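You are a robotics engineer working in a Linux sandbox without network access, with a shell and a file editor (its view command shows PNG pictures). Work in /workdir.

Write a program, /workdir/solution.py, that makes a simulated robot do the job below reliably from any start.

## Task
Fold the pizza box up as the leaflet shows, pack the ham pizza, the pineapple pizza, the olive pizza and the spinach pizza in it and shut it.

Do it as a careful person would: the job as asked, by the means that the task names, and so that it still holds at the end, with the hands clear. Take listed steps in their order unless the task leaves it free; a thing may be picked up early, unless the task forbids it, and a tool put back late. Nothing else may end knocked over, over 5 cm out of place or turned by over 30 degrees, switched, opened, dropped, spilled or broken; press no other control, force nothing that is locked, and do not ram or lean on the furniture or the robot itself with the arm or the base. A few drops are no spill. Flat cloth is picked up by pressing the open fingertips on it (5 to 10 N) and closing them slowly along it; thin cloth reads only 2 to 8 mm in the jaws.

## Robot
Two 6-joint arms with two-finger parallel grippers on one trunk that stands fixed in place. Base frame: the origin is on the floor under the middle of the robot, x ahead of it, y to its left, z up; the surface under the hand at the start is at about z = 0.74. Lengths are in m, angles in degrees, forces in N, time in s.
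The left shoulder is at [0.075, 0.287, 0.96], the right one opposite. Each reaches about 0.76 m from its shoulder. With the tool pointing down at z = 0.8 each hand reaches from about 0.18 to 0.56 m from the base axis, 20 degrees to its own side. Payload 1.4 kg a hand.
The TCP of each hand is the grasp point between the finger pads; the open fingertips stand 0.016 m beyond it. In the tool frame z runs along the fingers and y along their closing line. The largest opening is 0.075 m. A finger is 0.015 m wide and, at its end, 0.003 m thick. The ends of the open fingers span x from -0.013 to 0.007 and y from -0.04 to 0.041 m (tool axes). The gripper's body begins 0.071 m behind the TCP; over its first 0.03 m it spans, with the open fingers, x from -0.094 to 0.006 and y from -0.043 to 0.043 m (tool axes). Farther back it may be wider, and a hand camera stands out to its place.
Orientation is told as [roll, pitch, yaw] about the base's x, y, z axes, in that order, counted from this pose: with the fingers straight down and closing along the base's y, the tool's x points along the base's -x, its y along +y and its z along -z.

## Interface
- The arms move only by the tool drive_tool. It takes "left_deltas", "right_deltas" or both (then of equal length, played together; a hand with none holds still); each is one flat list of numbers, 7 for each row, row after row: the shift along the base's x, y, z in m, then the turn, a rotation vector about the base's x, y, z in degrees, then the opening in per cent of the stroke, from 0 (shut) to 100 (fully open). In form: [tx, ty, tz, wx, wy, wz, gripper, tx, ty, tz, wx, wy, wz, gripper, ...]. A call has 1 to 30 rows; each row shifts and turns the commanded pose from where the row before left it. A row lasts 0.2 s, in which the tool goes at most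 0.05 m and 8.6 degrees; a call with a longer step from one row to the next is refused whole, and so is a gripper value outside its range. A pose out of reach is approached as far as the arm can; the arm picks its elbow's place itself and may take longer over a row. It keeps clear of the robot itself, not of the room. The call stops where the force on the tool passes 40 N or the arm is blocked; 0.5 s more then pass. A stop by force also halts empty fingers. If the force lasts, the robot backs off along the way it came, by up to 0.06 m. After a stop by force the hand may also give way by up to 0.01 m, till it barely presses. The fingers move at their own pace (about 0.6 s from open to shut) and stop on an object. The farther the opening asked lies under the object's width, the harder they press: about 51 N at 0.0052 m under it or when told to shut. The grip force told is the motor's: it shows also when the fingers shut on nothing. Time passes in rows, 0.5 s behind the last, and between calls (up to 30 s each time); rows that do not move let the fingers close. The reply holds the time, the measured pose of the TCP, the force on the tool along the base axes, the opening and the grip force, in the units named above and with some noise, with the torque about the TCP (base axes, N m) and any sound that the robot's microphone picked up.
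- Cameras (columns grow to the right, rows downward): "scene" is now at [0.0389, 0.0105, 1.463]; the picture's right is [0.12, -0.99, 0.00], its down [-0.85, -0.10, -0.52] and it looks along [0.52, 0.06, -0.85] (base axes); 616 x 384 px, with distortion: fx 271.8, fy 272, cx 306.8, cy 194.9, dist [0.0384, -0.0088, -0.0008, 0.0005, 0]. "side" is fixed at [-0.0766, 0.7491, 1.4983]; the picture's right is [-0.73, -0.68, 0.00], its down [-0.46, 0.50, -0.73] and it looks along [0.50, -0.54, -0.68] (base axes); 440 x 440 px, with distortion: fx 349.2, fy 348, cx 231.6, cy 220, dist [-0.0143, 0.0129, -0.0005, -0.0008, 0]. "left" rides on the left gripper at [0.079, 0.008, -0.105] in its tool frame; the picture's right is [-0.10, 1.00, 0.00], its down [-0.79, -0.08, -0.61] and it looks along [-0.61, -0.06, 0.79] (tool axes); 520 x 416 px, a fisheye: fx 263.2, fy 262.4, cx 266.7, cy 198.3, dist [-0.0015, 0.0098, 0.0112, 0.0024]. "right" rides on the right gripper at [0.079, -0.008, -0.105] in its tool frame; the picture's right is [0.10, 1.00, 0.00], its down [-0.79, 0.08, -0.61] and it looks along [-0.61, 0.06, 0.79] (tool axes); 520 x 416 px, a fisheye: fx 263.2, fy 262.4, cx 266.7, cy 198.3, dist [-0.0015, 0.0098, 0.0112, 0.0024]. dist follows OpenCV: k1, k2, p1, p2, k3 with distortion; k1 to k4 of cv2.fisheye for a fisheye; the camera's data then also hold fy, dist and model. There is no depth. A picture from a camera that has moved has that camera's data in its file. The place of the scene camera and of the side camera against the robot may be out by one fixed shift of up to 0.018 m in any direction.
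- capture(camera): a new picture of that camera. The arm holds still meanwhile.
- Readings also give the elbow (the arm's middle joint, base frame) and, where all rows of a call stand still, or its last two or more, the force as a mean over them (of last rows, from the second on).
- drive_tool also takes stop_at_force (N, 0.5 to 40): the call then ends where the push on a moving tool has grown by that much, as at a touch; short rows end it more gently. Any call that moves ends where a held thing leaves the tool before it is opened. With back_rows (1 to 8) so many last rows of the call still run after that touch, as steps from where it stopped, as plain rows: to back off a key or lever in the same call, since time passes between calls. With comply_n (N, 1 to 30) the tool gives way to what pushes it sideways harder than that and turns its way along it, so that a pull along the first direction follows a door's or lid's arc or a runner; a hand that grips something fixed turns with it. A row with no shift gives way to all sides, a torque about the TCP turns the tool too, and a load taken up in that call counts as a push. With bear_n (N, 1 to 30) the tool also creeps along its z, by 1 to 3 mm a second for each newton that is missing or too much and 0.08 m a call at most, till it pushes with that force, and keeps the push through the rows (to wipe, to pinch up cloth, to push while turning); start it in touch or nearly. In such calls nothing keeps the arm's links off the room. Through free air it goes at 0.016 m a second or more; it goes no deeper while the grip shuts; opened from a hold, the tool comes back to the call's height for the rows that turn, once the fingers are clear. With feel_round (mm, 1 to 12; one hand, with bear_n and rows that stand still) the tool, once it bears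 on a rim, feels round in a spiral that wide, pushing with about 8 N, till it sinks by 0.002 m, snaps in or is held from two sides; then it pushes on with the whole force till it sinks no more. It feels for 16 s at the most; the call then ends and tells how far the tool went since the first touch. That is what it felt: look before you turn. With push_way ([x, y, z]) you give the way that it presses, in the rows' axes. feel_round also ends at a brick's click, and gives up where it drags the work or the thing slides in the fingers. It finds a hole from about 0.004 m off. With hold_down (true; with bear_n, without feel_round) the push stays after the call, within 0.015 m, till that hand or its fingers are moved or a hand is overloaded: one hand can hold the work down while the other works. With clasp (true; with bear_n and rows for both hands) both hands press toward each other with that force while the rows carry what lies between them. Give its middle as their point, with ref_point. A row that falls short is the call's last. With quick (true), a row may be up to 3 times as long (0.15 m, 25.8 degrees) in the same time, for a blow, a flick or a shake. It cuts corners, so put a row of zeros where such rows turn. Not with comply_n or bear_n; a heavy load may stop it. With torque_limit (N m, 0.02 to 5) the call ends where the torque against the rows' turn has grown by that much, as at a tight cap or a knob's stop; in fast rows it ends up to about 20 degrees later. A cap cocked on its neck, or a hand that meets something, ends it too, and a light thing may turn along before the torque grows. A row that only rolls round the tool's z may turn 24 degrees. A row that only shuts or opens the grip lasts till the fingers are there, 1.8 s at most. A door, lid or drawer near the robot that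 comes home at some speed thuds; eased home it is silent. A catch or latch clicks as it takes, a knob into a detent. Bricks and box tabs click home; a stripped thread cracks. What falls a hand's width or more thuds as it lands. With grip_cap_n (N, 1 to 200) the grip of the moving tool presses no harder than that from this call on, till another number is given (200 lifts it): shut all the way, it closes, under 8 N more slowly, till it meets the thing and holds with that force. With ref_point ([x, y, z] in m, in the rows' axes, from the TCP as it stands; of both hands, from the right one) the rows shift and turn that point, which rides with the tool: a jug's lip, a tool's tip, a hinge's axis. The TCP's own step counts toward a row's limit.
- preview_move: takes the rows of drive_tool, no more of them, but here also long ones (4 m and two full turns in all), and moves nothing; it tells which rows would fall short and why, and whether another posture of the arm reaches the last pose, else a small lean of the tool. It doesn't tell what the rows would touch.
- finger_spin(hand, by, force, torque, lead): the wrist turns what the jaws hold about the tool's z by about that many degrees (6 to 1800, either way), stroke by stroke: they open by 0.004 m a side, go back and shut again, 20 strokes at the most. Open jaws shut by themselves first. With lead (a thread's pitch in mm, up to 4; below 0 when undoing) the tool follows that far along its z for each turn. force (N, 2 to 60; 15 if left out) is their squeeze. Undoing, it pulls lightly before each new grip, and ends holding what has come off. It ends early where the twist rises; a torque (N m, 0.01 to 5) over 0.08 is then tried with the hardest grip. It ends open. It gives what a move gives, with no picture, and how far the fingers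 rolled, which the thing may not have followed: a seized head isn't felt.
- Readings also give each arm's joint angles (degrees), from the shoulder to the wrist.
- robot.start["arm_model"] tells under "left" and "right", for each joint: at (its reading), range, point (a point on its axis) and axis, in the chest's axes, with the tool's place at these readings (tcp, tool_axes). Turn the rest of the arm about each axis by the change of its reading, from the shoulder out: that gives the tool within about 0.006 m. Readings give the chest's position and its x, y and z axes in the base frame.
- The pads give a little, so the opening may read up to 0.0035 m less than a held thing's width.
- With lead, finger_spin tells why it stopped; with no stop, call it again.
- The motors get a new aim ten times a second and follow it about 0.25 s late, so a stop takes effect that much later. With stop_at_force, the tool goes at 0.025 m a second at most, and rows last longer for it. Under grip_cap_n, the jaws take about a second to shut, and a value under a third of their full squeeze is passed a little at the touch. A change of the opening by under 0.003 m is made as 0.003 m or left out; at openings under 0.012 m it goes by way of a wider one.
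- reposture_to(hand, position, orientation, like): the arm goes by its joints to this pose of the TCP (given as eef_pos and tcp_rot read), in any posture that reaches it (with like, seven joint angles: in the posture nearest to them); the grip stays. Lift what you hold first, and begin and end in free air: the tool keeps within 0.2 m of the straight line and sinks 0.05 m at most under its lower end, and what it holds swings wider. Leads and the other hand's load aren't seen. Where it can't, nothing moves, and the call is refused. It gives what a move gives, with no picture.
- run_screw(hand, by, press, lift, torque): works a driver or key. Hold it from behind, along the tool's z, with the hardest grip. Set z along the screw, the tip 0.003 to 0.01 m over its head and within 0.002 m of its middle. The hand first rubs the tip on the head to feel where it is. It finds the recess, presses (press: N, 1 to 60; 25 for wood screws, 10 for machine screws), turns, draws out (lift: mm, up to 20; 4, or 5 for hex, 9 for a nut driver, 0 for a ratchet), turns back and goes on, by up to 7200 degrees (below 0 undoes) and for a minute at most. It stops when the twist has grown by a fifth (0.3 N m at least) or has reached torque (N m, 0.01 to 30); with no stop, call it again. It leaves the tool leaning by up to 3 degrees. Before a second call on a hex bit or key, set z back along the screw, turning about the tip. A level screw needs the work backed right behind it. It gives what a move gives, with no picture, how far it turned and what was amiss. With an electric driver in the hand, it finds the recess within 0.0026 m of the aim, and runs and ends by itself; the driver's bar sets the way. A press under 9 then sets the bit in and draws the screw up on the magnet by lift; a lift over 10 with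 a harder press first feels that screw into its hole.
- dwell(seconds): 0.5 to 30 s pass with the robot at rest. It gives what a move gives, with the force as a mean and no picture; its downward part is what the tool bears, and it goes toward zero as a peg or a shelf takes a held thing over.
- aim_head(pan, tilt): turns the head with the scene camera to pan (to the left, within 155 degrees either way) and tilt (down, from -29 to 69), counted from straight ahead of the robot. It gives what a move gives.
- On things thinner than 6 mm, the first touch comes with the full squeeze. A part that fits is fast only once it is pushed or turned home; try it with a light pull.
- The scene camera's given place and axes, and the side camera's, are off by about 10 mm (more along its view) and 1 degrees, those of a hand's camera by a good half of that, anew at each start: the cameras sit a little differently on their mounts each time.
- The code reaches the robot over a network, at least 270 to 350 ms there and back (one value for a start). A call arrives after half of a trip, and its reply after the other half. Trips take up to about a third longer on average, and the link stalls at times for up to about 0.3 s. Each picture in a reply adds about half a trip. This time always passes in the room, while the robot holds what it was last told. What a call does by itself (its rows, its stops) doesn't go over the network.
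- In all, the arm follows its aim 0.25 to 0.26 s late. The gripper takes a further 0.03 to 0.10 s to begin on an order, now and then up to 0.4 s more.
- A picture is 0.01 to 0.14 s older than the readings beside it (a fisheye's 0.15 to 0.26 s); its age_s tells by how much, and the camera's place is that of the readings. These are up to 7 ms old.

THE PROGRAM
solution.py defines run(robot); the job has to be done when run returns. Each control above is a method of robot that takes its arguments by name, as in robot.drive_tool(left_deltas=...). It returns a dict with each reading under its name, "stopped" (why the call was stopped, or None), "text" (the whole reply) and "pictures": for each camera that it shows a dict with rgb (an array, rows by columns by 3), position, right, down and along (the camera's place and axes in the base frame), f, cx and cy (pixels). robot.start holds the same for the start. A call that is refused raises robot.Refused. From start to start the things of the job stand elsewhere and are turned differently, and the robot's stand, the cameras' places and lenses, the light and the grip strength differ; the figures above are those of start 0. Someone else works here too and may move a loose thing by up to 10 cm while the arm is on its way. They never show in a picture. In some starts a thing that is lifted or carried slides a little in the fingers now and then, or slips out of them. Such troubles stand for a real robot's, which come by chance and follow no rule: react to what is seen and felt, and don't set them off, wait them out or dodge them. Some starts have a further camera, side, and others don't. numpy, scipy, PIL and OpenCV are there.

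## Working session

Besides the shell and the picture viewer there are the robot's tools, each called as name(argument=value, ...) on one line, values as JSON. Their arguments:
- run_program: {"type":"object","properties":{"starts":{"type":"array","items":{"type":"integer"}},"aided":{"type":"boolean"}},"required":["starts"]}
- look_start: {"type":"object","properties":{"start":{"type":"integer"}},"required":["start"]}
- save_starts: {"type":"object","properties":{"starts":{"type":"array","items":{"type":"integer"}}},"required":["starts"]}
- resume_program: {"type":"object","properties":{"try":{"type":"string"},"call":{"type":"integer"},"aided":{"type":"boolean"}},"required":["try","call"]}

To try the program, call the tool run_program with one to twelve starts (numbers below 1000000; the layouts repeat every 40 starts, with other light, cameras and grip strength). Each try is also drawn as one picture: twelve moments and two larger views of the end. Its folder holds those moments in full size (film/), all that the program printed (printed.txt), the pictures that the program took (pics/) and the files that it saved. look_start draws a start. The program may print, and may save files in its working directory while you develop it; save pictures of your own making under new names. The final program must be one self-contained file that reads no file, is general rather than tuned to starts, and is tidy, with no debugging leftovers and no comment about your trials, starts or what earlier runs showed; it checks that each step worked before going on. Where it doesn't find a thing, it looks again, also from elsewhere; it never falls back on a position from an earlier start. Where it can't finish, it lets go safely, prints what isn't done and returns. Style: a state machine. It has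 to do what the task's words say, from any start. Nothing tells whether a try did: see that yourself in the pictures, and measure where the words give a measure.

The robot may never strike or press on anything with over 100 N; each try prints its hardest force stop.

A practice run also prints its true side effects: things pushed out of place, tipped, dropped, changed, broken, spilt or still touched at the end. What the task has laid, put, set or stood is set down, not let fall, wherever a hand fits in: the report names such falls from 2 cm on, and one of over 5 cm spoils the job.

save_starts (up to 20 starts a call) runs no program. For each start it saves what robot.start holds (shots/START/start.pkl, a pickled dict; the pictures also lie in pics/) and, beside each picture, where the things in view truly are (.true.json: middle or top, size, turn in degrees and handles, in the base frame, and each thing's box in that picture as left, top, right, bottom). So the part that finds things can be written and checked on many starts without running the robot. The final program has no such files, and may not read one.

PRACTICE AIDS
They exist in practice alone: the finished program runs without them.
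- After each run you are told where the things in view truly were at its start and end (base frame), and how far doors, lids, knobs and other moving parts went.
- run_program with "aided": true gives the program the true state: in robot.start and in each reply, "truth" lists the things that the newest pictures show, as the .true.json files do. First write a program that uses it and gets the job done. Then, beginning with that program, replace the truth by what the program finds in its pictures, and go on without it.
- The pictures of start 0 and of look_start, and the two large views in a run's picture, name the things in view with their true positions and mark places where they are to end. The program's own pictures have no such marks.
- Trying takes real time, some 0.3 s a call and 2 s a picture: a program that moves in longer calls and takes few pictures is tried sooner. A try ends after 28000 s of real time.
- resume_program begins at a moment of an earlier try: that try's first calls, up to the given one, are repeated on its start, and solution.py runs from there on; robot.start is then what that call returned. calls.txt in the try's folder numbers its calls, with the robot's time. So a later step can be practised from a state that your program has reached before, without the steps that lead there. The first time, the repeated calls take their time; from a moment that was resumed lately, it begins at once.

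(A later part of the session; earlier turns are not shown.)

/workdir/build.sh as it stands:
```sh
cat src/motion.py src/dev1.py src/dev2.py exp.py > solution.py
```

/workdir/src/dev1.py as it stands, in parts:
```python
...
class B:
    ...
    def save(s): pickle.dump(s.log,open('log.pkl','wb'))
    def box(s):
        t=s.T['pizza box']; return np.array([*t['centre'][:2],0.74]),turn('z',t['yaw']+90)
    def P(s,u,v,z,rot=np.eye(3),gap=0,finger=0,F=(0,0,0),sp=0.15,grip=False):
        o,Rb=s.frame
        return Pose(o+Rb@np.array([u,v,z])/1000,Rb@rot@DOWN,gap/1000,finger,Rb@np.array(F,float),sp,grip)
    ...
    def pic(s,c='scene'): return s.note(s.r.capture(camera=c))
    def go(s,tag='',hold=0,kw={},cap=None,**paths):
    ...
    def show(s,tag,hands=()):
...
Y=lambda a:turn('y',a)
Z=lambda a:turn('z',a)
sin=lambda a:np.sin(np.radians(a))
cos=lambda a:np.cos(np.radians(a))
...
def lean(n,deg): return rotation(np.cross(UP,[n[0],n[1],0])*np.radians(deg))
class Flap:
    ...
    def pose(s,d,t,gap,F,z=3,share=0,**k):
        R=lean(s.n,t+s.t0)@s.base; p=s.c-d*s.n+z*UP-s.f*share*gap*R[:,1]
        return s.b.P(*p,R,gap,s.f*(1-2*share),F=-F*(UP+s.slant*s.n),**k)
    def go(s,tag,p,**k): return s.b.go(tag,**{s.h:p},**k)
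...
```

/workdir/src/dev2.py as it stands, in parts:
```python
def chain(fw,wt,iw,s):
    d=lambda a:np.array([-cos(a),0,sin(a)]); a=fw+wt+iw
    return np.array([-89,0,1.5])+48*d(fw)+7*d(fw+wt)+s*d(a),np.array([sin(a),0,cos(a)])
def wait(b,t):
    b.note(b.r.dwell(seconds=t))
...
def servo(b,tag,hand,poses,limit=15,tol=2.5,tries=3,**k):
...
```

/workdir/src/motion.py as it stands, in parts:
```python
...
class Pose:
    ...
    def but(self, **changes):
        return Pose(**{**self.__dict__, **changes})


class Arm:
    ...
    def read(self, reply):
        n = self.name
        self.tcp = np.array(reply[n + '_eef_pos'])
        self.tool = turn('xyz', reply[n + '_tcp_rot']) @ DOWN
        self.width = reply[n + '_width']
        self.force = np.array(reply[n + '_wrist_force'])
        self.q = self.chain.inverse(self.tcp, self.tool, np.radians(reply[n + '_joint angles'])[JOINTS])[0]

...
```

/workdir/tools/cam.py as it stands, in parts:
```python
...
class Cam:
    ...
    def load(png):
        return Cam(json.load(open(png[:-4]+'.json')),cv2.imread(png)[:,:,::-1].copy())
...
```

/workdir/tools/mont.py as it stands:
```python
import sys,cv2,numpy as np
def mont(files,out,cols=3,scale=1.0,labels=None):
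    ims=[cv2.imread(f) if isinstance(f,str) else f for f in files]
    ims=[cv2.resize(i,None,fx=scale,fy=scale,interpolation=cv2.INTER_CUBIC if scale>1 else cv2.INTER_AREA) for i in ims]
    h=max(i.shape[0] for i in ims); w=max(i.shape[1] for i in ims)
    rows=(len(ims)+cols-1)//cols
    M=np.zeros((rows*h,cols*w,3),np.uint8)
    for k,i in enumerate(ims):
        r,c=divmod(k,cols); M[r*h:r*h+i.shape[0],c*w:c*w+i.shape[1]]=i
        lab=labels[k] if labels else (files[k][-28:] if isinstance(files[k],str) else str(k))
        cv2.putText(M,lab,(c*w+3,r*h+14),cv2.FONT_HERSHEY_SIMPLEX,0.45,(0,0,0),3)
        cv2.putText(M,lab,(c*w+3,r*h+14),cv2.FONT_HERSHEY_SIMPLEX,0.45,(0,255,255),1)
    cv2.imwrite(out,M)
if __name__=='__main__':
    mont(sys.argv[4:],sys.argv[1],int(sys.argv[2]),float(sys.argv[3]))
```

resume_program(try="031_start0", call=71, aided=true)

```text
start 0: the program ran to its end; ended at 514 s after 53 calls; force stops 0; side effects: none; picture: runs/033_start0/film.png
truly, at the start (base frame, m): pizza box middle [0.373, 0.142, 0.741], turned -92.0 degrees; ham pizza middle [0.41, -0.065, 0.759], turned 70.0 degrees; pizza box inside top [0.374, 0.142, 0.743], turned -92.0 degrees; pineapple pizza middle [0.379, -0.15, 0.759], turned 140.0 degrees; olive pizza middle [0.494, -0.096, 0.759], turned -150.0 degrees; spinach pizza middle [0.463, -0.181, 0.759], turned -80.0 degrees; small beech board middle [0.437, -0.123, 0.745], turned 70.0 degrees; pizza box right front ear middle [0.254, 0.028, 0.741], turned to -0.0 degrees (shut 90.0, open 0.0); pizza box front wall middle [0.26, 0.146, 0.741], turned to -0.0 degrees (shut 90.0, open 0.0); pizza box wall top middle [0.232, 0.147, 0.741], turned to -0.0 degrees (shut 90.0, open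 0.0); pizza box inner wall middle [0.205, 0.148, 0.741], turned to 0.0 degrees (shut 90.0, open 0.0); pizza box right side middle [0.369, 0.024, 0.741], turned to 0.0 degrees (shut 90.0, open 0.0); pizza box left front ear middle [0.262, 0.264, 0.741], turned to -0.0 degrees (shut 90.0, open 0.0); pizza box left side middle [0.376, 0.261, 0.741], turned to 0.0 degrees (shut 90.0, open 0.0); napkin middle [0.536, -0.398, 0.759], its own corners [[0.519, -0.476, 0.741], [0.457, -0.378, 0.741], [0.627, -0.301, 0.741], [0.66, -0.479, 0.741]], 32% lying open; pizza box right back ear middle [0.482, 0.021, 0.741], turned to 0.0 degrees (shut 90.0, open 0.0)
truly, at the end (base frame, m): pizza box middle [0.444, 0.151, 0.742], turned -87.0 degrees; ham pizza middle [0.41, -0.067, 0.759], turned 70.0 degrees; pizza box inside top [0.446, 0.151, 0.743], turned -87.0 degrees; pineapple pizza middle [0.379, -0.151, 0.759], turned 140.0 degrees; olive pizza middle [0.494, -0.097, 0.759], turned -150.0 degrees; spinach pizza middle [0.464, -0.182, 0.759], turned -80.0 degrees; pizza box inner wall middle [0.282, 0.141, 0.756], turned to 38.7 degrees (shut 90.0, open 0.0); pizza box wall top middle [0.304, 0.143, 0.742], turned to -0.3 degrees (shut 90.0, open 0.0); pizza box front wall middle [0.331, 0.144, 0.742], turned to -0.1 degrees (shut 90.0, open 0.0); pizza box left front ear middle [0.324, 0.246, 0.765], turned to 6.7 degrees (shut 90.0, open 0.0); pizza box right front ear middle [0.336, 0.045, 0.765], turned to 9.8 degrees (shut 90.0, open 0.0); pizza box right side middle [0.451, 0.047, 0.763], turned to 65.0 degrees (shut 90.0, open 0.0); small beech board middle [0.437, -0.124, 0.745], turned 70.0 degrees; pizza box left side middle [0.438, 0.256, 0.763], turned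 to 63.3 degrees (shut 90.0, open 0.0); pizza box right back ear middle [0.542, 0.077, 0.774], turned to 73.7 degrees (shut 90.0, open 0.0); pizza box back wall middle [0.557, 0.158, 0.741], turned to 0.0 degrees (shut 90.0, open 0.0)
truly, parts that move: pizza box right front ear turns from 90 (shut) to 0 (open) degrees: -0 at the start, -1 to 22.7 on the way, 9.8 at the end; pizza box front wall turns from 90 (shut) to 0 (open) degrees: -0 at the start, -4.5 to 0.3 on the way, -0.1 at the end; pizza box wall top turns from 90 (shut) to 0 (open) degrees: -0 at the start, -0.3 to 12.1 on the way, -0.3 at the end; pizza box inner wall turns from 90 (shut) to 0 (open) degrees: 0 at the start, 0 to 71.2 on the way, 38.7 at the end; pizza box right side turns from 90 (shut) to 0 (open) degrees: 0 at the start, 0 to 96.2 on the way, 65 at the end; pizza box left front ear turns from 90 (shut) to 0 (open) degrees: -0 at the start, -1.2 to 17.7 on the way, 6.7 at the end; pizza box left side turns from 90 (shut) to 0 (open) degrees: 0 at the start, 0 to 107.4 on the way, 63.3 at the end; pizza box right back ear turns from 90 (shut) to 0 (open) degrees: 0 at the start, -1.1 to 127.9 on the way, 73.7 at the end
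| 376 142 741 -1 lfe=12 ls=86 rs=81 
76 150 L[-114 79 36] e[-33 20 -1] F[13 -1 -1] M[0 0 -2] w0/39 | 386 141 743 -4 fw=-4 iw=2 lfe=18 ls=107 wt=2 
78 off L[-121 66 94] e[11 4 -3] F[2 0 2] M[-1 1 0] w0/39 | 386 141 741 -4 lfe=5 ls=80 fw=0 iw=0 wt=0 
80 30 L[110 94 12] e[-3 4 -4] F[-8 -5 3] M[1 0 1] w0/40 | 386 141 741 -4 lbe=14 ls=79 
81 150 L[105 83 27] e[21 27 -9] F[-11 -4 6] M[1 -1 1] w0/39 | 368 144 742 3 lbe=46 ls=94 
83 off L[133 58 97] e[11 2 0] F[1 0 2] M[-1 1 -1] w0/39 | 368 143 741 3 lbe=23 ls=80 
88 30 R[-125 -82 16] e[3 -2 0] F[5 6 -2] M[-1 0 0] w0/40 | 368 143 741 3 ls=79 rfe=22 rs=92 
89 150 R[-106 -92 28] e[-34 -33 -9] F[15 10 -1] M[-1 -1 1] w0/39 | 375 144 742 4 rfe=23 rs=96 
91 off R[-111 -59 101] e[12 3 4] F[0 1 1] M[0 2 0] w0/39 | 375 145 741 4 rfe=7 rs=81 
93 30 R[122 -92 22] e[2 5 5] F[9 7 -2] M[-1 1 -1] w0/39 | 375 145 741 4 rbe=13 rs=82 
94 150 R[91 -71 35] e[16 -3 -1] F[-10 -5 2] M[-1 1 -1] w0/39 | 370 144 741 1 rbe=122 rs=90 
96 off R[125 -69 100] e[11 2 3] F[2 0 3] M[0 1 1] w0/39 | 370 144 741 1 rbe=75 rs=81 
100 drag L[10 2 2] e[0 -1 -1] F[12 -3 -11] M[0 0 0] w0/39 | 415 142 741 2 rbe=74 
101 up L[12 0 97] e[5 -3 -3] F[0 -1 2] M[1 0 0] w0/39 | 415 142 741 2  
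104 land L[-130 28 1] e[-4 3 -2] F[3 1 -26] M[0 7 0] w70/0 | 415 142 742 2  
level 2 0.40
110 shut L[-142 28 1] e[-4 3 -2] F[8 0 -24] M[0 6 0] w62/13 | 414 142 742 2  
111 roll L[-126 28 2] e[-1 3 -1] F[8 -2 -24] M[0 6 0] w58/10 | 414 142 742 2 iw=31 ls=72 rs=79 wt=12 
112 off L[-125 25 11] e[0 0 -1] F[-4 2 2] M[0 -1 1] w75/0 | 414 142 742 2 iw=10 rfe=8 wt=0 
113 land L[-128 28 1] e[-7 3 -2] F[4 0 -27] M[0 9 0] w75/0 | 414 142 742 2  
114 shut L[-127 28 1] e[-6 3 -2] F[8 0 -25] M[0 8 -1] w63/11 | 414 142 742 2 iw=11 
115 roll L[-124 28 2] e[-3 3 -1] F[11 -3 -24] M[1 8 0] w55/7 | 414 142 742 2 iw=59 lfe=6 ls=56 rfe=9 rs=69 wt=6 
116 off L[-121 24 11] e[0 -1 -1] F[-4 3 1] M[0 -1 1] w75/0 | 414 142 742 2 iw=26 ls=63 wt=0 
117 land L[-121 25 1] e[-9 0 -2] F[9 0 -25] M[1 9 -1] w74/0 | 414 142 742 2  
118 shut L[-120 26 1] e[-8 1 -2] F[9 0 -25] M[1 8 0] w66/11 | 414 142 742 2 iw=27 
119 roll L[-119 26 2] e[-7 1 -1] F[9 0 -24] M[1 4 0] w58/10 | 414 142 742 2 iw=55 ls=62 wt=4 
120 roll L[-122 24 1] e[9 -1 -2] F[10 0 -27] M[0 5 0] w53/8 | 433 147 742 4 iw=68 lfe=8 ls=43 rfe=11 rs=60 wt=5 
121 held L[-126 23 2] e[5 -1 -1] F[4 2 -26] M[-1 0 0] w50/9 | 433 148 742 4 iw=71 lfe=7 ls=48 rfe=10 rs=65 wt=0 
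123 off L[-135 12 82] e[7 -7 2] F[0 -2 2] M[1 0 0] w75/0 | 444 151 742 3 iw=39 ls=63
```

```bash
cd /workdir
cat > exp.py <<'E'
def run(robot):
    b=B(robot,('028_start0',94)); b.frame=b.box(); P=b.P
    f=Flap(b,'left',(-141,25),(-1,0),48,yaw=-90,pitch=0); F=23; d=28; f.slant=0.15; f.t0=1
    f.go('',f.pose(d,-2,75,0,z=12))
    f.go('land',f.pose(d,-2,75,F),hold=1)
    f.go('shut',f.pose(d,-2,66,F,grip=True),cap=13,hold=4)
    f.go('roll',f.pose(d,-20,56,F,grip=True),cap=13)
    f.go('roll',f.pose(d,-35,40,F,grip=True),cap=13)
    f.go('roll',f.pose(d,-45,24,F,grip=True),cap=13,hold=2)
    wait(b,12); b.show('held',['left']); b.pic('left')
    f.go('off',[f.pose(d,-25,50,5),f.pose(d,-5,75,0,z=10),f.pose(d,0,75,0,z=80)],cap=200)
    b.pic('left')
    b.save()
E
sh build.sh
```

```text
(no output)
```

resume_program(try="028_start0", call=94, aided=true)

```text
start 0: the program ran to its end; ended at 232 s after 10 calls; force stops 0; side effects: none; picture: runs/034_start0/film.png
truly, at the start (base frame, m): pizza box middle [0.373, 0.142, 0.741], turned -92.0 degrees; ham pizza middle [0.41, -0.065, 0.759], turned 70.0 degrees; pizza box inside top [0.374, 0.142, 0.743], turned -92.0 degrees; pineapple pizza middle [0.379, -0.15, 0.759], turned 140.0 degrees; olive pizza middle [0.494, -0.096, 0.759], turned -150.0 degrees; spinach pizza middle [0.463, -0.181, 0.759], turned -80.0 degrees; small beech board middle [0.437, -0.123, 0.745], turned 70.0 degrees; pizza box right front ear middle [0.254, 0.028, 0.741], turned to -0.0 degrees (shut 90.0, open 0.0); pizza box front wall middle [0.26, 0.146, 0.741], turned to -0.0 degrees (shut 90.0, open 0.0); pizza box wall top middle [0.232, 0.147, 0.741], turned to -0.0 degrees (shut 90.0, open 0.0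); pizza box inner wall middle [0.205, 0.148, 0.741], turned to 0.0 degrees (shut 90.0, open 0.0); pizza box right side middle [0.369, 0.024, 0.741], turned to 0.0 degrees (shut 90.0, open 0.0); pizza box left front ear middle [0.262, 0.264, 0.741], turned to -0.0 degrees (shut 90.0, open 0.0); pizza box left side middle [0.376, 0.261, 0.741], turned to 0.0 degrees (shut 90.0, open 0.0); napkin middle [0.536, -0.398, 0.759], its own corners [[0.519, -0.476, 0.741], [0.457, -0.378, 0.741], [0.627, -0.301, 0.741], [0.66, -0.479, 0.741]], 32% lying open; pizza box right back ear middle [0.482, 0.021, 0.741], turned to 0.0 degrees (shut 90.0, open 0.0)
truly, at the end (base frame, m): pizza box middle [0.418, 0.138, 0.742], turned -91.0 degrees; ham pizza middle [0.41, -0.067, 0.759], turned 70.0 degrees; pizza box inside top [0.42, 0.138, 0.743], turned -91.0 degrees; pineapple pizza middle [0.379, -0.151, 0.759], turned 140.0 degrees; olive pizza middle [0.494, -0.097, 0.759], turned -150.0 degrees; spinach pizza middle [0.464, -0.182, 0.759], turned -80.0 degrees; pizza box inner wall middle [0.275, 0.14, 0.765], turned to 90.4 degrees (shut 90.0, open 0.0); pizza box wall top middle [0.277, 0.14, 0.742], turned to 2.8 degrees (shut 90.0, open 0.0); pizza box left front ear middle [0.326, 0.215, 0.774], turned to 76.8 degrees (shut 90.0, open 0.0); pizza box front wall middle [0.305, 0.14, 0.741], turned to 0.0 degrees (shut 90.0, open 0.0); pizza box right front ear middle [0.324, 0.063, 0.774], turned to 74.3 degrees (shut 90.0, open 0.0); pizza box right side middle [0.417, 0.035, 0.764], turned to 68.0 degrees (shut 90.0, open 0.0); small beech board middle [0.437, -0.124, 0.745], turned 70.0 degrees; pizza box left side middle [0.419, 0.241, 0.764], turned to 70.5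 degrees (shut 90.0, open 0.0); pizza box right back ear middle [0.509, 0.059, 0.774], turned to 77.2 degrees (shut 90.0, open 0.0); pizza box left back ear middle [0.511, 0.215, 0.773], turned to 76.0 degrees (shut 90.0, open 0.0)
truly, parts that move: pizza box right front ear turns from 90 (shut) to 0 (open) degrees: -0 at the start, -0 to 76.4 on the way, 74.3 at the end; pizza box front wall turns from 90 (shut) to 0 (open) degrees: -0 at the start, -0.2 to 0.4 on the way, 0 at the end; pizza box wall top turns from 90 (shut) to 0 (open) degrees: -0 at the start, -0 to 11.2 on the way, 2.8 at the end; pizza box inner wall turns from 90 (shut) to 0 (open) degrees: 0 at the start, 0 to 151.2 on the way, 90.4 at the end; pizza box right side turns from 90 (shut) to 0 (open) degrees: 0 at the start, 0 to 68.1 on the way, 68 at the end; pizza box left front ear turns from 90 (shut) to 0 (open) degrees: -0 at the start, -0 to 77.8 on the way, 76.8 at the end; pizza box left side turns from 90 (shut) to 0 (open) degrees: 0 at the start, 0 to 70.6 on the way, 70.5 at the end; pizza box right back ear turns from 90 (shut) to 0 (open) degrees: 0 at the start, 0 to 77.5 on the way, 77.2 at the end
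96 land L[-116 22 1] e[-2 -1 -2] F[5 2 -26] M[0 8 0] w73/0 | 417 138 742 -1 iw=22 lbe=76 lfe=76 ls=71 rbe=77 rfe=74 rs=68 
97 shut L[-116 22 1] e[-2 -1 -2] F[7 1 -24] M[0 8 0] w72/13 | 417 138 742 -1 iw=24 
98 roll L[-115 22 2] e[-1 -1 -1] F[8 -1 -24] M[1 4 0] w64/10 | 417 138 742 -1 iw=50 wt=6 
99 roll L[-114 22 2] e[0 -1 -1] F[5 0 -24] M[0 0 0] w42/0 | 417 138 742 -1 iw=91 wt=9 
100 roll L[-114 22 2] e[0 -1 -1] F[7 -1 -23] M[-1 -2 0] w12/7 | 417 138 742 -1 iw=146 lfe=78 rfe=76 wt=11 
101 held L[-115 22 2] e[0 -1 -1] F[8 -2 -24] M[1 -3 1] w11/17 | 417 138 742 -1 iw=151 lfe=77 wt=5 
103 off L[-109 17 81] e[6 -6 1] F[0 -1 3] M[1 0 1] w75/0 | 418 138 742 -1 iw=90 ls=70 rfe=74 wt=3
```

```bash
cd /workdir
cat > exp.py <<'E'
def run(robot):
    b=B(robot,('034_start0',104)); b.frame=b.box(); P=b.P
    R=lambda t,s=-20:lean((-1,0),t)@Z(-90)@Y(s)
    hold=lambda z,F=0:P(5,-40,z,lean((0,-1),28),F=(0,0,-F))
    v=20
    b.go('',left=[P(-144,v,80,R(0),40),P(-144,v,28,R(0),40)])
    b.go('hold',right=[hold(100),hold(8),hold(3,18)],hold=1)
    b.go('pinch',left=P(-144,v,28,R(0),3,grip=True),cap=15,hold=4)
    path=[]
    for fw,dr in ((15,100),(30,108),(48,118)):
        p,t=chain(fw,3,dr-fw-3,26)
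        path.append(P(*(p+[0,v,0]),R(90-dr),3,grip=True,F=np.array([sin(fw),0,cos(fw)])*1.5,sp=0.06))
    b.go('lift',left=path,hold=4)
    p,t=chain(20,3,90,26)
    b.go('back',left=P(*(p+[0,v,0]),R(-15),3,grip=True,sp=0.06))
    b.go('open',left=[P(*(p+[0,v,0]),R(-15),30),P(-158,v,30,R(0),70,-1),P(-155,v,7,R(12),70,-1)],cap=200)
    path=[]
    for fw in (25,40,55,70,86):
        c=np.array([-89-56*cos(fw)-1.5*sin(fw),v,1.5+55*sin(fw)])
        path.append(P(*(c+[3,0,-14]),R(12),70,-1,F=np.array([sin(fw),0,cos(fw)*0.5])*3,sp=0.06))
    servo(b,'raise','left',path,limit=8,tries=2)
    wait(b,8); b.pic('left'); b.L.extra=np.zeros(3)
    b.go('off',left=[P(-135,v,35,R(12),70,-1),P(-140,v,35,R(5),75,-1),P(-140,v,100,R(0),75,-1)])
    R=Z(-90)@Y(-15)
    def Q(fw,sm,gap,F,s=36,**k):
        p,t=chain(fw,8,sm-8,s)
        return P(*(p+2*t+[0,15,0]),R,gap,1,F=-F*t*-1*-1*-1 if False else F*t,sp=0.06,**k)
    def Q(fw,sm,gap,F,s=36,**k):
        p,t=chain(fw,8,sm-8,s)
        return P(*(p-2*t+[0,15,0]),R,gap,1,F=F*t,sp=0.06,**k)
    p=Q(47,92,50,0)
    b.go('over',left=[p.but(place=p.place+[0,0,0.03],speed=0.15),p])
    servo(b,'press','left',[Q(62,100,50,2),Q(75,105,50,3),Q(82,115,48,4),Q(85,130,42,5),Q(87,145,35,5),Q(88,160,28,5)],limit=12,tries=2)
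    b.pic('left')
    b.save()
E
sh build.sh
```

```text
(no output)
```

resume_program(try="034_start0", call=104, aided=true)

```text
start 0: the program ran to its end; ended at 238 s after 2 calls; force stops 1, the hardest at 40 N; side effects: none; picture: runs/035_start0/film.png
truly, at the start (base frame, m): pizza box middle [0.373, 0.142, 0.741], turned -92.0 degrees; ham pizza middle [0.41, -0.065, 0.759], turned 70.0 degrees; pizza box inside top [0.374, 0.142, 0.743], turned -92.0 degrees; pineapple pizza middle [0.379, -0.15, 0.759], turned 140.0 degrees; olive pizza middle [0.494, -0.096, 0.759], turned -150.0 degrees; spinach pizza middle [0.463, -0.181, 0.759], turned -80.0 degrees; small beech board middle [0.437, -0.123, 0.745], turned 70.0 degrees; pizza box right front ear middle [0.254, 0.028, 0.741], turned to -0.0 degrees (shut 90.0, open 0.0); pizza box front wall middle [0.26, 0.146, 0.741], turned to -0.0 degrees (shut 90.0, open 0.0); pizza box wall top middle [0.232, 0.147, 0.741], turned to -0.0 degrees (shut 90.0, open 0.0); pizza box inner wall middle [0.205, 0.148, 0.741], turned to 0.0 degrees (shut 90.0, open 0.0); pizza box right side middle [0.369, 0.024, 0.741], turned to 0.0 degrees (shut 90.0, open 0.0); pizza box left front ear middle [0.262, 0.264, 0.741], turned to -0.0 degrees (shut 90.0, open 0.0); pizza box left side middle [0.376, 0.261, 0.741], turned to 0.0 degrees (shut 90.0, open 0.0); napkin middle [0.536, -0.398, 0.759], its own corners [[0.519, -0.476, 0.741], [0.457, -0.378, 0.741], [0.627, -0.301, 0.741], [0.66, -0.479, 0.741]], 32% lying open; pizza box right back ear middle [0.482, 0.021, 0.741], turned to 0.0 degrees (shut 90.0, open 0.0)
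truly, at the end (base frame, m): pizza box middle [0.418, 0.138, 0.741], turned -91.0 degrees; ham pizza middle [0.41, -0.067, 0.759], turned 70.0 degrees; pizza box inside top [0.42, 0.138, 0.743], turned -91.0 degrees; pineapple pizza middle [0.379, -0.151, 0.759], turned 140.0 degrees; olive pizza middle [0.494, -0.097, 0.759], turned -150.0 degrees; pizza box inner wall middle [0.275, 0.14, 0.766], turned to 90.3 degrees (shut 90.0, open 0.0); pizza box wall top middle [0.277, 0.14, 0.742], turned to 2.8 degrees (shut 90.0, open 0.0); pizza box right side middle [0.417, 0.035, 0.764], turned to 68.0 degrees (shut 90.0, open 0.0); pizza box front wall middle [0.305, 0.14, 0.742], turned to 0.1 degrees (shut 90.0, open 0.0); pizza box left front ear middle [0.326, 0.215, 0.774], turned to 76.7 degrees (shut 90.0, open 0.0); pizza box right back ear middle [0.509, 0.059, 0.774], turned to 77.2 degrees (shut 90.0, open 0.0); pizza box right front ear middle [0.324, 0.062, 0.774], turned to 74.2 degrees (shut 90.0, open 0.0); pizza box back wall middle [0.531, 0.137, 0.742], turned to 0.3 degrees (shut 90.0, open 0.0); pizza box left side middle [0.419, 0.24, 0.764], turned to 70.5 degrees (shut 90.0, open 0.0); pizza box left back ear middle [0.511, 0.215, 0.773], turned to 75.9 degrees (shut 90.0, open 0.0); small beech board middle [0.437, -0.124, 0.745], turned 70.0 degrees
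truly, parts that move: pizza box right front ear turns from 90 (shut) to 0 (open) degrees: -0 at the start, -0 to 76.4 on the way, 74.2 at the end; pizza box front wall turns from 90 (shut) to 0 (open) degrees: -0 at the start, -0.2 to 0.1 on the way, 0.1 at the end; pizza box wall top turns from 90 (shut) to 0 (open) degrees: -0 at the start, -0 to 11.2 on the way, 2.8 at the end; pizza box inner wall turns from 90 (shut) to 0 (open) degrees: 0 at the start, 0 to 151.2 on the way, 90.3 at the end; pizza box right side turns from 90 (shut) to 0 (open) degrees: 0 at the start, 0 to 68.1 on the way, 68 at the end; pizza box left front ear turns from 90 (shut) to 0 (open) degrees: -0 at the start, -0 to 77.8 on the way, 76.7 at the end; pizza box left side turns from 90 (shut) to 0 (open) degrees: 0 at the start, 0 to 70.6 on the way, 70.5 at the end; pizza box right back ear turns from 90 (shut) to 0 (open) degrees: 0 at the start, 0 to 77.2 on the way, 77.2 at the end
STOP stopped in row 12 (right hand): the force on the tool passed its limit at 40 N (the readings are from after the stop); the commanded pose is now the measured one []
106 hold R[1 -40 7] e[-4 0 4] F[0 0 0] M[-1 0 0] w0/0 | 418 138 741 -1 iw=90 lbe=76 lfe=77 ls=70 rbe=77 rfe=74 rs=68 wt=3
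```

```bash
cd /workdir && python - <<'E'
s=open('exp.py').read()
s=s.replace("b.go('hold',right=[hold(100),hold(8),hold(3,18)],hold=1)","b.go('',right=[hold(100),hold(12)],hold=1); b.go('hold',right=[hold(3).but(speed=0.04),hold(3,15)],hold=1)")
open('exp.py','w').write(s)
E
sh build.sh; tail -3 runs/035_start0/calls.txt
```

```text
104 232.1 s capture
105 234.2 s drive_tool
106 237.4 s drive_tool
```

resume_program(try="034_start0", call=104, aided=true)

```text
start 0: the program ran to its end; ended at 291 s after 34 calls; force stops 0; side effects: pizza box is still touched; pizza box front is still touched; pizza box roll is still touched; pizza box inner is still touched; pizza box right side is still touched; picture: runs/036_start0/film.png
truly, at the start (base frame, m): pizza box middle [0.373, 0.142, 0.741], turned -92.0 degrees; ham pizza middle [0.41, -0.065, 0.759], turned 70.0 degrees; pizza box inside top [0.374, 0.142, 0.743], turned -92.0 degrees; pineapple pizza middle [0.379, -0.15, 0.759], turned 140.0 degrees; olive pizza middle [0.494, -0.096, 0.759], turned -150.0 degrees; spinach pizza middle [0.463, -0.181, 0.759], turned -80.0 degrees; small beech board middle [0.437, -0.123, 0.745], turned 70.0 degrees; pizza box right front ear middle [0.254, 0.028, 0.741], turned to -0.0 degrees (shut 90.0, open 0.0); pizza box front wall middle [0.26, 0.146, 0.741], turned to -0.0 degrees (shut 90.0, open 0.0); pizza box wall top middle [0.232, 0.147, 0.741], turned to -0.0 degrees (shut 90.0, open 0.0); pizza box inner wall middle [0.205, 0.148, 0.741], turned to 0.0 degrees (shut 90.0, open 0.0); pizza box right side middle [0.369, 0.024, 0.741], turned to 0.0 degrees (shut 90.0, open 0.0); pizza box left front ear middle [0.262, 0.264,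 0.741], turned to -0.0 degrees (shut 90.0, open 0.0); pizza box left side middle [0.376, 0.261, 0.741], turned to 0.0 degrees (shut 90.0, open 0.0); napkin middle [0.536, -0.398, 0.759], its own corners [[0.519, -0.476, 0.741], [0.457, -0.378, 0.741], [0.627, -0.301, 0.741], [0.66, -0.479, 0.741]], 32% lying open; pizza box right back ear middle [0.482, 0.021, 0.741], turned to 0.0 degrees (shut 90.0, open 0.0)
truly, at the end (base frame, m): pizza box middle [0.419, 0.139, 0.741], turned -91.0 degrees; ham pizza middle [0.41, -0.067, 0.759], turned 70.0 degrees; pizza box inside top [0.421, 0.139, 0.743], turned -91.0 degrees; pineapple pizza middle [0.379, -0.151, 0.759], turned 140.0 degrees; olive pizza middle [0.494, -0.097, 0.759], turned -150.0 degrees; pizza box inner wall middle [0.349, 0.141, 0.792], turned to 105.4 degrees (shut 90.0, open 0.0); pizza box wall top middle [0.326, 0.141, 0.793], turned to 0.1 degrees (shut 90.0, open 0.0); pizza box right side middle [0.418, 0.046, 0.766], turned to 92.2 degrees (shut 90.0, open 0.0); pizza box front wall middle [0.328, 0.141, 0.766], turned to 84.9 degrees (shut 90.0, open 0.0); pizza box right front ear middle [0.357, 0.062, 0.765], turned to 149.8 degrees (shut 90.0, open 0.0); pizza box left front ear middle [0.36, 0.218, 0.765], turned to 148.8 degrees (shut 90.0, open 0.0); pizza box right back ear middle [0.51, 0.071, 0.764], turned to 77.2 degrees (shut 90.0, open 0.0); pizza box left side middle [0.421, 0.232, 0.766], turned to 92.2 degrees (shut 90.0, open 0.0); pizza box back wall middle [0.533, 0.137, 0.741], turned to 0.1 degrees (shut 90.0, open 0.0); pizza box left back ear middle [0.513, 0.204, 0.764], turned to 75.9 degrees (shut 90.0, open 0.0); small beech board middle [0.437, -0.124, 0.745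], turned 70.0 degrees
truly, parts that move: pizza box right front ear turns from 90 (shut) to 0 (open) degrees: -0 at the start, -0 to 150.2 on the way, 149.8 at the end; pizza box front wall turns from 90 (shut) to 0 (open) degrees: -0 at the start, -0 to 84.9 on the way, 84.9 at the end; pizza box wall top turns from 90 (shut) to 0 (open) degrees: -0 at the start, -0 to 3.4 on the way, 0.1 at the end; pizza box inner wall turns from 90 (shut) to 0 (open) degrees: 0 at the start, 0 to 105.4 on the way, 105.4 at the end; pizza box right side turns from 90 (shut) to 0 (open) degrees: 0 at the start, 0 to 92.2 on the way, 92.2 at the end; pizza box left front ear turns from 90 (shut) to 0 (open) degrees: -0 at the start, -0 to 148.8 on the way, 148.8 at the end; pizza box left side turns from 90 (shut) to 0 (open) degrees: 0 at the start, 0 to 92.2 on the way, 92.2 at the end; pizza box right back ear turns from 90 (shut) to 0 (open) degrees: 0 at the start, 0 to 77.2 on the way, 77.2 at the end
107 hold R[3 -42 1] e[-2 -2 -2] F[-3 0 -18] M[0 0 0] w0/36 | 418 138 741 -1 iw=90 lbe=76 lfe=77 ls=70 rbe=77 rfe=74 rs=68 wt=3 
108 pinch L[-145 20 26] e[-1 1 -2] F[-1 0 -3] M[-1 -1 0] w3/18 | 418 139 741 -1 iw=88 wt=2 
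109 lift L[-116 21 64] e[-3 2 -2] F[9 -3 2] M[0 0 0] w3/18 | 418 139 741 -1 fw=46 iw=70 
110 back L[-135 20 47] e[-4 1 2] F[-4 1 0] M[-1 -1 2] w3/17 | 418 139 741 -1 fw=23 iw=81 
111 open L[-168 24 6] e[-13 5 -1] F[-4 0 3] M[0 -1 0] w69/0 | 418 139 741 -1 fw=21 iw=82 
113 raise 1 x[ 1  1 -1] L[-138 16 12] e[0 -3 1] F[7 1 -1] M[0 0 -1] w70/1 | 418 139 741 -1  
115 raise 1 x[ 1  2 -1] L[-131 17 23] e[-1 -2 0] F[4 4 4] M[0 1 -1] w70/2 | 418 139 741 -1 fw=34 
117 raise 1 x[ 2  2 -1] L[-123 18 33] e[-3 -1 0] F[6 3 4] M[2 0 0] w70/2 | 419 139 741 -1 fw=47 
119 raise 1 x[ 1  2 -1] L[-102 20 40] e[5 1 1] F[10 0 -1] M[2 0 0] w70/1 | 419 139 741 -1 fw=72 iw=81 lfe=82 rfe=86 rs=67 
121 raise 1 x[1 1 0] L[-94 21 41] e[-2 2 -2] F[11 -1 -1] M[0 0 -1] w70/2 | 419 139 741 -1 fw=81 iw=78 lfe=93 rfe=96 wt=0 
124 off L[-128 15 100] e[13 -4 0] F[1 2 3] M[-1 1 -1] w75/0 | 419 139 741 -1 fw=47 iw=77 lfe=77 rfe=74 
125 over L[-101 16 68] e[0 2 0] F[-2 -2 -4] M[0 0 1] w50/0 | 419 139 741 -1 fw=38 iw=100 wt=2 
127 press 1 x[-1 -1  1] L[-80 17 63] e[2 3 0] F[7 -2 -2] M[-1 2 -1] w50/0 | 419 139 741 -1 fw=54 iw=104 lfe=98 rfe=99 rs=69 wt=3 
129 press 1 x[ 0 -2 -3] L[-66 16 59] e[1 2 2] F[5 -3 -7] M[-2 1 -1] w50/0 | 419 139 741 -1 fw=67 iw=103 lfe=118 ls=74 rfe=119 rs=74 
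131 press 1 x[ 0 -3 -7] L[-55 15 52] e[7 1 4] F[3 -3 -12] M[-1 3 -1] w50/0 | 419 139 741 -1 fw=81 lfe=141 ls=86 rfe=143 rs=86 
133 press 1 x[  1  -3 -12] L[-59 16 45] e[4 2 8] F[-1 -3 -27] M[-2 5 0] w43/6 | 419 139 741 -1 fw=83 lfe=146 ls=90 rfe=148 rs=90 
135 press 1 x[  2  -2 -12] L[-62 16 44] e[6 2 15] F[0 -2 -31] M[-1 5 2] w40/25 | 419 139 741 -1 fw=84 iw=104 lfe=148 ls=91 rfe=149 rs=91 wt=0 
137 press 1 x[  2  -2 -12] L[-66 16 44] e[10 2 21] F[0 -4 -36] M[0 7 4] w36/38 | 419 139 741 -1 fw=85 iw=105 lfe=149 ls=92 rfe=150 rs=92
```

```bash
cd /workdir
cat > exp.py <<'E'
def run(robot):
    b=B(robot,('036_start0',121)); b.frame=b.box(); P=b.P
    R=lambda t,s=-20:lean((-1,0),t)@Z(-90)@Y(s)
    v=20
    b.L.extra=np.zeros(3)
    N=lambda u,z,t,gap,F=(3,0):P(u,v,z,R(t),gap,-1,F=(F[0],0,F[1]),sp=0.06)
    servo(b,'lean','left',[N(-91,41,38,75)],limit=8,tries=3)
    b.go('close',left=N(-91,41,38,47),hold=1)
    b.pic('left')
    def Q(fw,sm,F,s=37,zn=None,**k):
        p,t=chain(fw,3,sm-3,s); far=p-1.5*t
        near=np.array([-91.5,0,zn]); d=far-near
        lam=np.degrees(np.arctan2(d[2],d[0]))
        return P(*(far+[0,v,0]),R(lam),np.linalg.norm(d),1,F=F*t,sp=0.06,**k)
    servo(b,'press','left',[Q(88,85,2,zn=41),Q(88,100,4,zn=38),Q(88,115,5,zn=35),Q(88,130,5,zn=30),Q(88,145,5,zn=26),Q(88,160,5,zn=21)],limit=12,tries=2)
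    b.pic('left')
    b.save()
E
sh build.sh
```

```text
(no output)
```

resume_program(try="036_start0", call=121, aided=true)

```text
start 0: the program ran to its end; ended at 284 s after 18 calls; force stops 0; side effects: pizza box is still touched; pizza box front is still touched; pizza box roll is still touched; pizza box inner is still touched; picture: runs/037_start0/film.png
truly, at the start (base frame, m): pizza box middle [0.373, 0.142, 0.741], turned -92.0 degrees; ham pizza middle [0.41, -0.065, 0.759], turned 70.0 degrees; pizza box inside top [0.374, 0.142, 0.743], turned -92.0 degrees; pineapple pizza middle [0.379, -0.15, 0.759], turned 140.0 degrees; olive pizza middle [0.494, -0.096, 0.759], turned -150.0 degrees; spinach pizza middle [0.463, -0.181, 0.759], turned -80.0 degrees; small beech board middle [0.437, -0.123, 0.745], turned 70.0 degrees; pizza box right front ear middle [0.254, 0.028, 0.741], turned to -0.0 degrees (shut 90.0, open 0.0); pizza box front wall middle [0.26, 0.146, 0.741], turned to -0.0 degrees (shut 90.0, open 0.0); pizza box wall top middle [0.232, 0.147, 0.741], turned to -0.0 degrees (shut 90.0, open 0.0); pizza box inner wall middle [0.205, 0.148, 0.741], turned to 0.0 degrees (shut 90.0, open 0.0); pizza box right side middle [0.369, 0.024, 0.741], turned to 0.0 degrees (shut 90.0, open 0.0); pizza box left front ear middle [0.262, 0.264, 0.741], turned to -0.0 degrees (shut 90.0, open 0.0); pizza box left side middle [0.376, 0.261, 0.741], turned to 0.0 degrees (shut 90.0, open 0.0); napkin middle [0.536, -0.398, 0.759], its own corners [[0.519, -0.476, 0.741], [0.457, -0.378, 0.741], [0.627, -0.301, 0.741], [0.66, -0.479, 0.741]], 32% lying open; pizza box right back ear middle [0.482, 0.021, 0.741], turned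 to 0.0 degrees (shut 90.0, open 0.0)
truly, at the end (base frame, m): pizza box middle [0.423, 0.14, 0.741], turned -92.0 degrees; ham pizza middle [0.41, -0.067, 0.759], turned 70.0 degrees; pizza box inside top [0.424, 0.14, 0.743], turned -92.0 degrees; pineapple pizza middle [0.379, -0.151, 0.759], turned 140.0 degrees; olive pizza middle [0.494, -0.097, 0.759], turned -150.0 degrees; spinach pizza middle [0.464, -0.182, 0.759], turned -80.0 degrees; pizza box inner wall middle [0.355, 0.143, 0.794], turned to 110.2 degrees (shut 90.0, open 0.0); pizza box wall top middle [0.333, 0.144, 0.793], turned to -15.8 degrees (shut 90.0, open 0.0); pizza box right side middle [0.419, 0.043, 0.765], turned to 80.3 degrees (shut 90.0, open 0.0); pizza box front wall middle [0.334, 0.144, 0.766], turned to 89.9 degrees (shut 90.0, open 0.0); pizza box left front ear middle [0.349, 0.214, 0.77], turned to 107.6 degrees (shut 90.0, open 0.0); pizza box right front ear middle [0.346, 0.072, 0.77], turned to 113.9 degrees (shut 90.0, open 0.0); pizza box right back ear middle [0.511, 0.065, 0.769], turned to 77.2 degrees (shut 90.0, open 0.0); pizza box left side middle [0.427, 0.238, 0.765], turned to 80.3 degrees (shut 90.0, open 0.0); pizza box back wall middle [0.536, 0.136, 0.741], turned to 0.1 degrees (shut 90.0, open 0.0); pizza box left back ear middle [0.518, 0.209, 0.769], turned to 75.9 degrees (shut 90.0, open 0.0)
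truly, parts that move: pizza box right front ear turns from 90 (shut) to 0 (open) degrees: -0 at the start, -0 to 119.7 on the way, 113.9 at the end; pizza box front wall turns from 90 (shut) to 0 (open) degrees: -0 at the start, -0 to 95.1 on the way, 89.9 at the end; pizza box wall top turns from 90 (shut) to 0 (open) degrees: -0 at the start, -22.7 to 2.8 on the way, -15.8 at the end; pizza box inner wall turns from 90 (shut) to 0 (open) degrees: 0 at the start, 0 to 110.2 on the way, 110.2 at the end; pizza box right side turns from 90 (shut) to 0 (open) degrees: 0 at the start, 0 to 80.5 on the way, 80.3 at the end; pizza box left front ear turns from 90 (shut) to 0 (open) degrees: -0 at the start, -0 to 113.6 on the way, 107.6 at the end; pizza box left side turns from 90 (shut) to 0 (open) degrees: 0 at the start, 0 to 80.4 on the way, 80.3 at the end; pizza box right back ear turns from 90 (shut) to 0 (open) degrees: 0 at the start, 0 to 77.2 on the way, 77.2 at the end
124 lean 2 x[0 1 4] L[-97 22 37] e[-5 3 -4] F[-1 2 4] M[0 -2 1] w73/2 | 420 140 741 -1 fw=77 iw=77 lbe=76 lfe=86 ls=70 rbe=77 rfe=89 rs=67 
125 close L[-94 21 41] e[0 5 0] F[7 -3 -14] M[-2 -6 1] w51/46 | 422 141 741 -2 fw=83 iw=89 lfe=90 rfe=94 rs=68 wt=-14 
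128 press 1 x[ 5 -3 -5] L[-51 21 69] e[6 4 7] F[8 -4 -4] M[-1 0 0] w49/49 | 422 141 741 -2 fw=84 iw=95 lfe=94 ls=72 rfe=98 rs=69 wt=-16 
130 press 1 x[ 5 -5 -9] L[-46 19 62] e[12 2 9] F[10 -5 -22] M[-2 -4 0] w48/44 | 423 141 741 -2 fw=92 iw=102 lfe=105 ls=74 rfe=110 rs=72 wt=-23 
132 press 1 x[  2  -5 -11] L[-44 19 54] e[16 2 10] F[6 -5 -24] M[-3 -1 0] w47/42 | 423 141 741 -2 fw=94 lfe=111 ls=77 rfe=117 rs=76 wt=-18 
134 press 1 x[  1  -4 -11] L[-46 20 49] e[19 3 14] F[6 -5 -26] M[-3 2 -1] w46/49 | 423 141 741 -2 iw=104 lfe=112 ls=79 rfe=118 rs=78 wt=-15 
136 press 1 x[  1  -4 -11] L[-47 20 45] e[24 3 17] F[4 -4 -29] M[-4 6 0] w46/48 | 423 141 741 -2 iw=103 lfe=113 ls=80 rfe=119 rs=80 wt=-11 
138 press 1 x[  1  -3 -12] L[-53 21 46] e[27 3 23] F[-3 -6 -28] M[-2 -2 3] w45/45 | 423 140 741 -2 fw=90 iw=110 lfe=108 rfe=114 wt=-16
```

```bash
cd /workdir
cat > exp.py <<'E'
def run(robot):
    b=B(robot,('031_start0',71)); b.frame=b.box(); P=b.P
    for side,u,cap,phi in ((1,0,20,48),(-1,-20,28,52)):
        f=Flap(b,'left',(u,94*side),(0,side),48); F=23; d=42; f.slant=0.2
        f.go('',f.pose(d,-3,75,0,z=90))
        f.go('land',[f.pose(d,-3,75,0,z=10),f.pose(d,-3,75,0,sp=0.04),f.pose(d,-3,75,F)],hold=1)
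        f.go('a',[f.pose(d,-20,52,F),f.pose(d,-38,38,F)],cap=cap)
        f.go('b',[f.pose(d,-phi,22,F,grip=True)],cap=cap,hold=6)
        wait(b,5); b.show('held',[f.h]); b.pic('left')
        wait(b,8); b.show('held',[f.h])
        f.go('off',[f.pose(d,-30,50,5),f.pose(d,-5,75,0,z=10),f.pose(d,0,75,0,z=100)],cap=200)
        b.pic(); b.show('free'); b.frame=b.box()
    b.save()
E
sh build.sh
```

```text
(no output)
```

resume_program(try="031_start0", call=71, aided=true)

```text
start 0: the program ran to its end; ended at 419 s after 18 calls; force stops 0; side effects: none; picture: runs/038_start0/film.png
truly, at the start (base frame, m): pizza box middle [0.373, 0.142, 0.741], turned -92.0 degrees; ham pizza middle [0.41, -0.065, 0.759], turned 70.0 degrees; pizza box inside top [0.374, 0.142, 0.743], turned -92.0 degrees; pineapple pizza middle [0.379, -0.15, 0.759], turned 140.0 degrees; olive pizza middle [0.494, -0.096, 0.759], turned -150.0 degrees; spinach pizza middle [0.463, -0.181, 0.759], turned -80.0 degrees; small beech board middle [0.437, -0.123, 0.745], turned 70.0 degrees; pizza box right front ear middle [0.254, 0.028, 0.741], turned to -0.0 degrees (shut 90.0, open 0.0); pizza box front wall middle [0.26, 0.146, 0.741], turned to -0.0 degrees (shut 90.0, open 0.0); pizza box wall top middle [0.232, 0.147, 0.741], turned to -0.0 degrees (shut 90.0, open 0.0); pizza box inner wall middle [0.205, 0.148, 0.741], turned to 0.0 degrees (shut 90.0, open 0.0); pizza box right side middle [0.369, 0.024, 0.741], turned to 0.0 degrees (shut 90.0, open 0.0); pizza box left front ear middle [0.262, 0.264, 0.741], turned to -0.0 degrees (shut 90.0, open 0.0); pizza box left side middle [0.376, 0.261, 0.741], turned to 0.0 degrees (shut 90.0, open 0.0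); napkin middle [0.536, -0.398, 0.759], its own corners [[0.519, -0.476, 0.741], [0.457, -0.378, 0.741], [0.627, -0.301, 0.741], [0.66, -0.479, 0.741]], 32% lying open; pizza box right back ear middle [0.482, 0.021, 0.741], turned to 0.0 degrees (shut 90.0, open 0.0)
truly, at the end (base frame, m): pizza box middle [0.378, 0.144, 0.741], turned -92.0 degrees; ham pizza middle [0.41, -0.067, 0.759], turned 70.0 degrees; pizza box inside top [0.379, 0.144, 0.743], turned -92.0 degrees; pineapple pizza middle [0.379, -0.151, 0.759], turned 140.0 degrees; olive pizza middle [0.494, -0.097, 0.759], turned -150.0 degrees; spinach pizza middle [0.464, -0.182, 0.759], turned -80.0 degrees; pizza box right side middle [0.375, 0.049, 0.766], turned to 88.9 degrees (shut 90.0, open 0.0); pizza box right front ear middle [0.261, 0.046, 0.765], turned to -13.2 degrees (shut 90.0, open 0.0); pizza box right back ear middle [0.487, 0.04, 0.765], turned to -13.6 degrees (shut 90.0, open 0.0); pizza box front wall middle [0.264, 0.147, 0.742], turned to 0.2 degrees (shut 90.0, open 0.0); pizza box wall top middle [0.237, 0.148, 0.742], turned to -0.1 degrees (shut 90.0, open 0.0); pizza box back wall middle [0.491, 0.141, 0.742], turned to 0.0 degrees (shut 90.0, open 0.0); small beech board middle [0.437, -0.124, 0.745], turned 70.0 degrees; pizza box inner wall middle [0.21, 0.148, 0.742], turned to -0.1 degrees (shut 90.0, open 0.0); pizza box left side middle [0.38, 0.238, 0.766], turned to 88.5 degrees (shut 90.0, open 0.0); pizza box left front ear middle [0.266, 0.248, 0.765], turned to -12.2 degrees (shut 90.0, open 0.0)
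truly, parts that move: pizza box right front ear turns from 90 (shut) to 0 (open) degrees: -0 at the start, -31 to -0 on the way, -13.2 at the end; pizza box front wall turns from 90 (shut) to 0 (open) degrees: -0 at the start, -0 to 0.3 on the way, 0.2 at the end; pizza box wall top turns from 90 (shut) to 0 (open) degrees: -0 at the start, -0.1 to -0 on the way, -0.1 at the end; pizza box inner wall turns from 90 (shut) to 0 (open) degrees: 0 at the start, -0.1 to 0 on the way, -0.1 at the end; pizza box right side turns from 90 (shut) to 0 (open) degrees: 0 at the start, 0 to 148.9 on the way, 88.9 at the end; pizza box left front ear turns from 90 (shut) to 0 (open) degrees: -0 at the start, -29.5 to -0 on the way, -12.2 at the end; pizza box left side turns from 90 (shut) to 0 (open) degrees: 0 at the start, 0 to 148.5 on the way, 88.5 at the end; pizza box right back ear turns from 90 (shut) to 0 (open) degrees: 0 at the start, -31.6 to 0 on the way, -13.6 at the end
73 land L[-4 51 1] e[-4 -1 -2] F[0 -4 -26] M[8 -1 0] w74/0 | 376 142 741 -1 ls=79 rs=81 
74 a L[-4 48 2] e[-4 -4 -1] F[5 -8 -25] M[4 1 0] w39/0 | 376 142 741 -1 ls=120 
75 b L[-4 61 12] e[-4 9 9] F[0 -5 -24] M[-3 0 0] w4/16 | 376 142 741 -1 lbe=-24 lfe=-24 ls=147 
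76 held L[-4 61 12] e[-4 9 9] F[5 -9 -26] M[-6 0 0] w4/22 | 376 142 741 -1 lbe=-27 lfe=-27 ls=148 
78 held L[-4 62 12] e[-4 9 9] F[3 -6 -24] M[-5 -1 0] w4/23 | 376 141 741 -1 lbe=-30 lfe=-30 
79 off L[10 54 99] e[10 1 -1] F[1 1 2] M[-1 1 -1] w75/0 | 376 141 741 -1 lbe=-13 lfe=-12 ls=89 
80 free | 376 141 741 -1  
82 land L[-28 -48 1] e[-8 4 -2] F[-2 5 -25] M[-9 -1 0] w74/0 | 376 141 741 -1  
83 a L[-28 -46 0] e[-8 6 -3] F[0 7 -27] M[-4 1 0] w39/0 | 376 141 741 -1 rs=122 
84 b L[-26 -62 12] e[-6 -9 9] F[-1 7 -24] M[2 1 -1] w3/15 | 377 142 741 -2 rbe=-24 rfe=-24 rs=147 
85 held L[-26 -62 12] e[-6 -9 9] F[1 6 -24] M[5 0 0] w3/28 | 377 142 741 -2 rbe=-29 rfe=-28 rs=148 
87 held L[-26 -62 11] e[-6 -8 8] F[1 6 -24] M[5 0 0] w3/29 | 377 143 741 -2 rbe=-32 rfe=-31 rs=149 
88 off L[-12 -64 99] e[9 -9 -1] F[0 -1 2] M[1 0 1] w75/0 | 378 144 741 -2 ls=88 rbe=-14 rfe=-13 rs=89 
89 free | 378 144 741 -2
```

```bash
cd /workdir
cat tools/lay.py | head -50; python - <<'E'
import json,glob
f=sorted(glob.glob('/workdir/shots/0/pics/*scene*.true.json'))
d=json.load(open(f[0])); print(type(d), [t['name'] for t in (d if isinstance(d,list) else d['things'])])
E
```

```text
import json,glob,pickle,sys,numpy as np,cv2
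sys.path.insert(0,'tools')
from cam import *
from mont import mont
def truth(s):
    T={}
    for f in glob.glob(f'shots/{s}/pics/*.true.json'):
        for t in json.load(open(f))['things']: T[t['name']]=t
    return T
if __name__=='__main__':
  ims=[]
  for s in range(40):
    T=truth(s); b=T['pizza box']
    P={n.split()[0]:t for n,t in T.items() if n.endswith(' pizza')}
    c=np.mean([t['centre'] for t in P.values()],0)
    a=np.radians(b['yaw']+90); R=np.array([[np.cos(a),np.sin(a)],[-np.sin(a),np.cos(a)]])
    by=P['ham']['yaw'] if 'ham' in P else 0
    cor=[c[:2]+0.1343*np.array([np.cos(np.radians(by+45+90*k)),np.sin(np.radians(by+45+90*k))]) for k in range(4)]
    print(s,b['centre'][:2],b['yaw']+90,'board',c[:2].round(2),len(P),'ymax %.2f'%max(p[1] for p in cor),'gap %.3f'%(-max((R@(p-b['centre'][:2]))[1] for p in cor)-0.142),T.get('box leaflet',{}).get('centre',''),end=' || ' if s%2==0 else '\n')
    cam=Cam.load(f'shots/{s}/pics/000_scene.png')
    im=cam.plane([0.95,0.75,0.74],[0,-0.005,0],[-0.005,0,0],260,180)[:,:,::-1].copy()
    px=lambda p:(int((0.75-p[1])/0.005),int((0.95-p[0])/0.005))
    pts=[np.array(b['centre'][:2])+R.T@np.array(q) for q in [(-.19,.09),(-.144,.09),(-.144,.142),(.14,.142),(.305,.13),(.343,.09),(.343,-.09),(.305,-.13),(.14,-.142),(-.144,-.142),(-.144,-.09),(-.19,-.09)]]
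    cv2.polylines(im,[np.array([px(p) for p in pts])],True,(255,0,0)); cv2.polylines(im,[np.array([px(p) for p in cor])],True,(0,0,255))
    cv2.line(im,px((0,0)),px((1,0)),(0,255,0)); cv2.line(im,px((.155,1)),px((.155,-1)),(0,255,0))
    ims.append(im)
  mont(ims,'tmp/m.png',7,1)
<class 'dict'> ['pizza box', 'ham pizza', 'pizza box inside', 'pineapple pizza', 'olive pizza', 'spinach pizza', 'small beech board', 'pizza box right front ear', 'pizza box front wall', 'pizza box wall top', 'pizza box inner wall', 'pizza box right side', 'pizza box left front ear', 'pizza box left side', 'napkin', 'pizza box right back ear']
```

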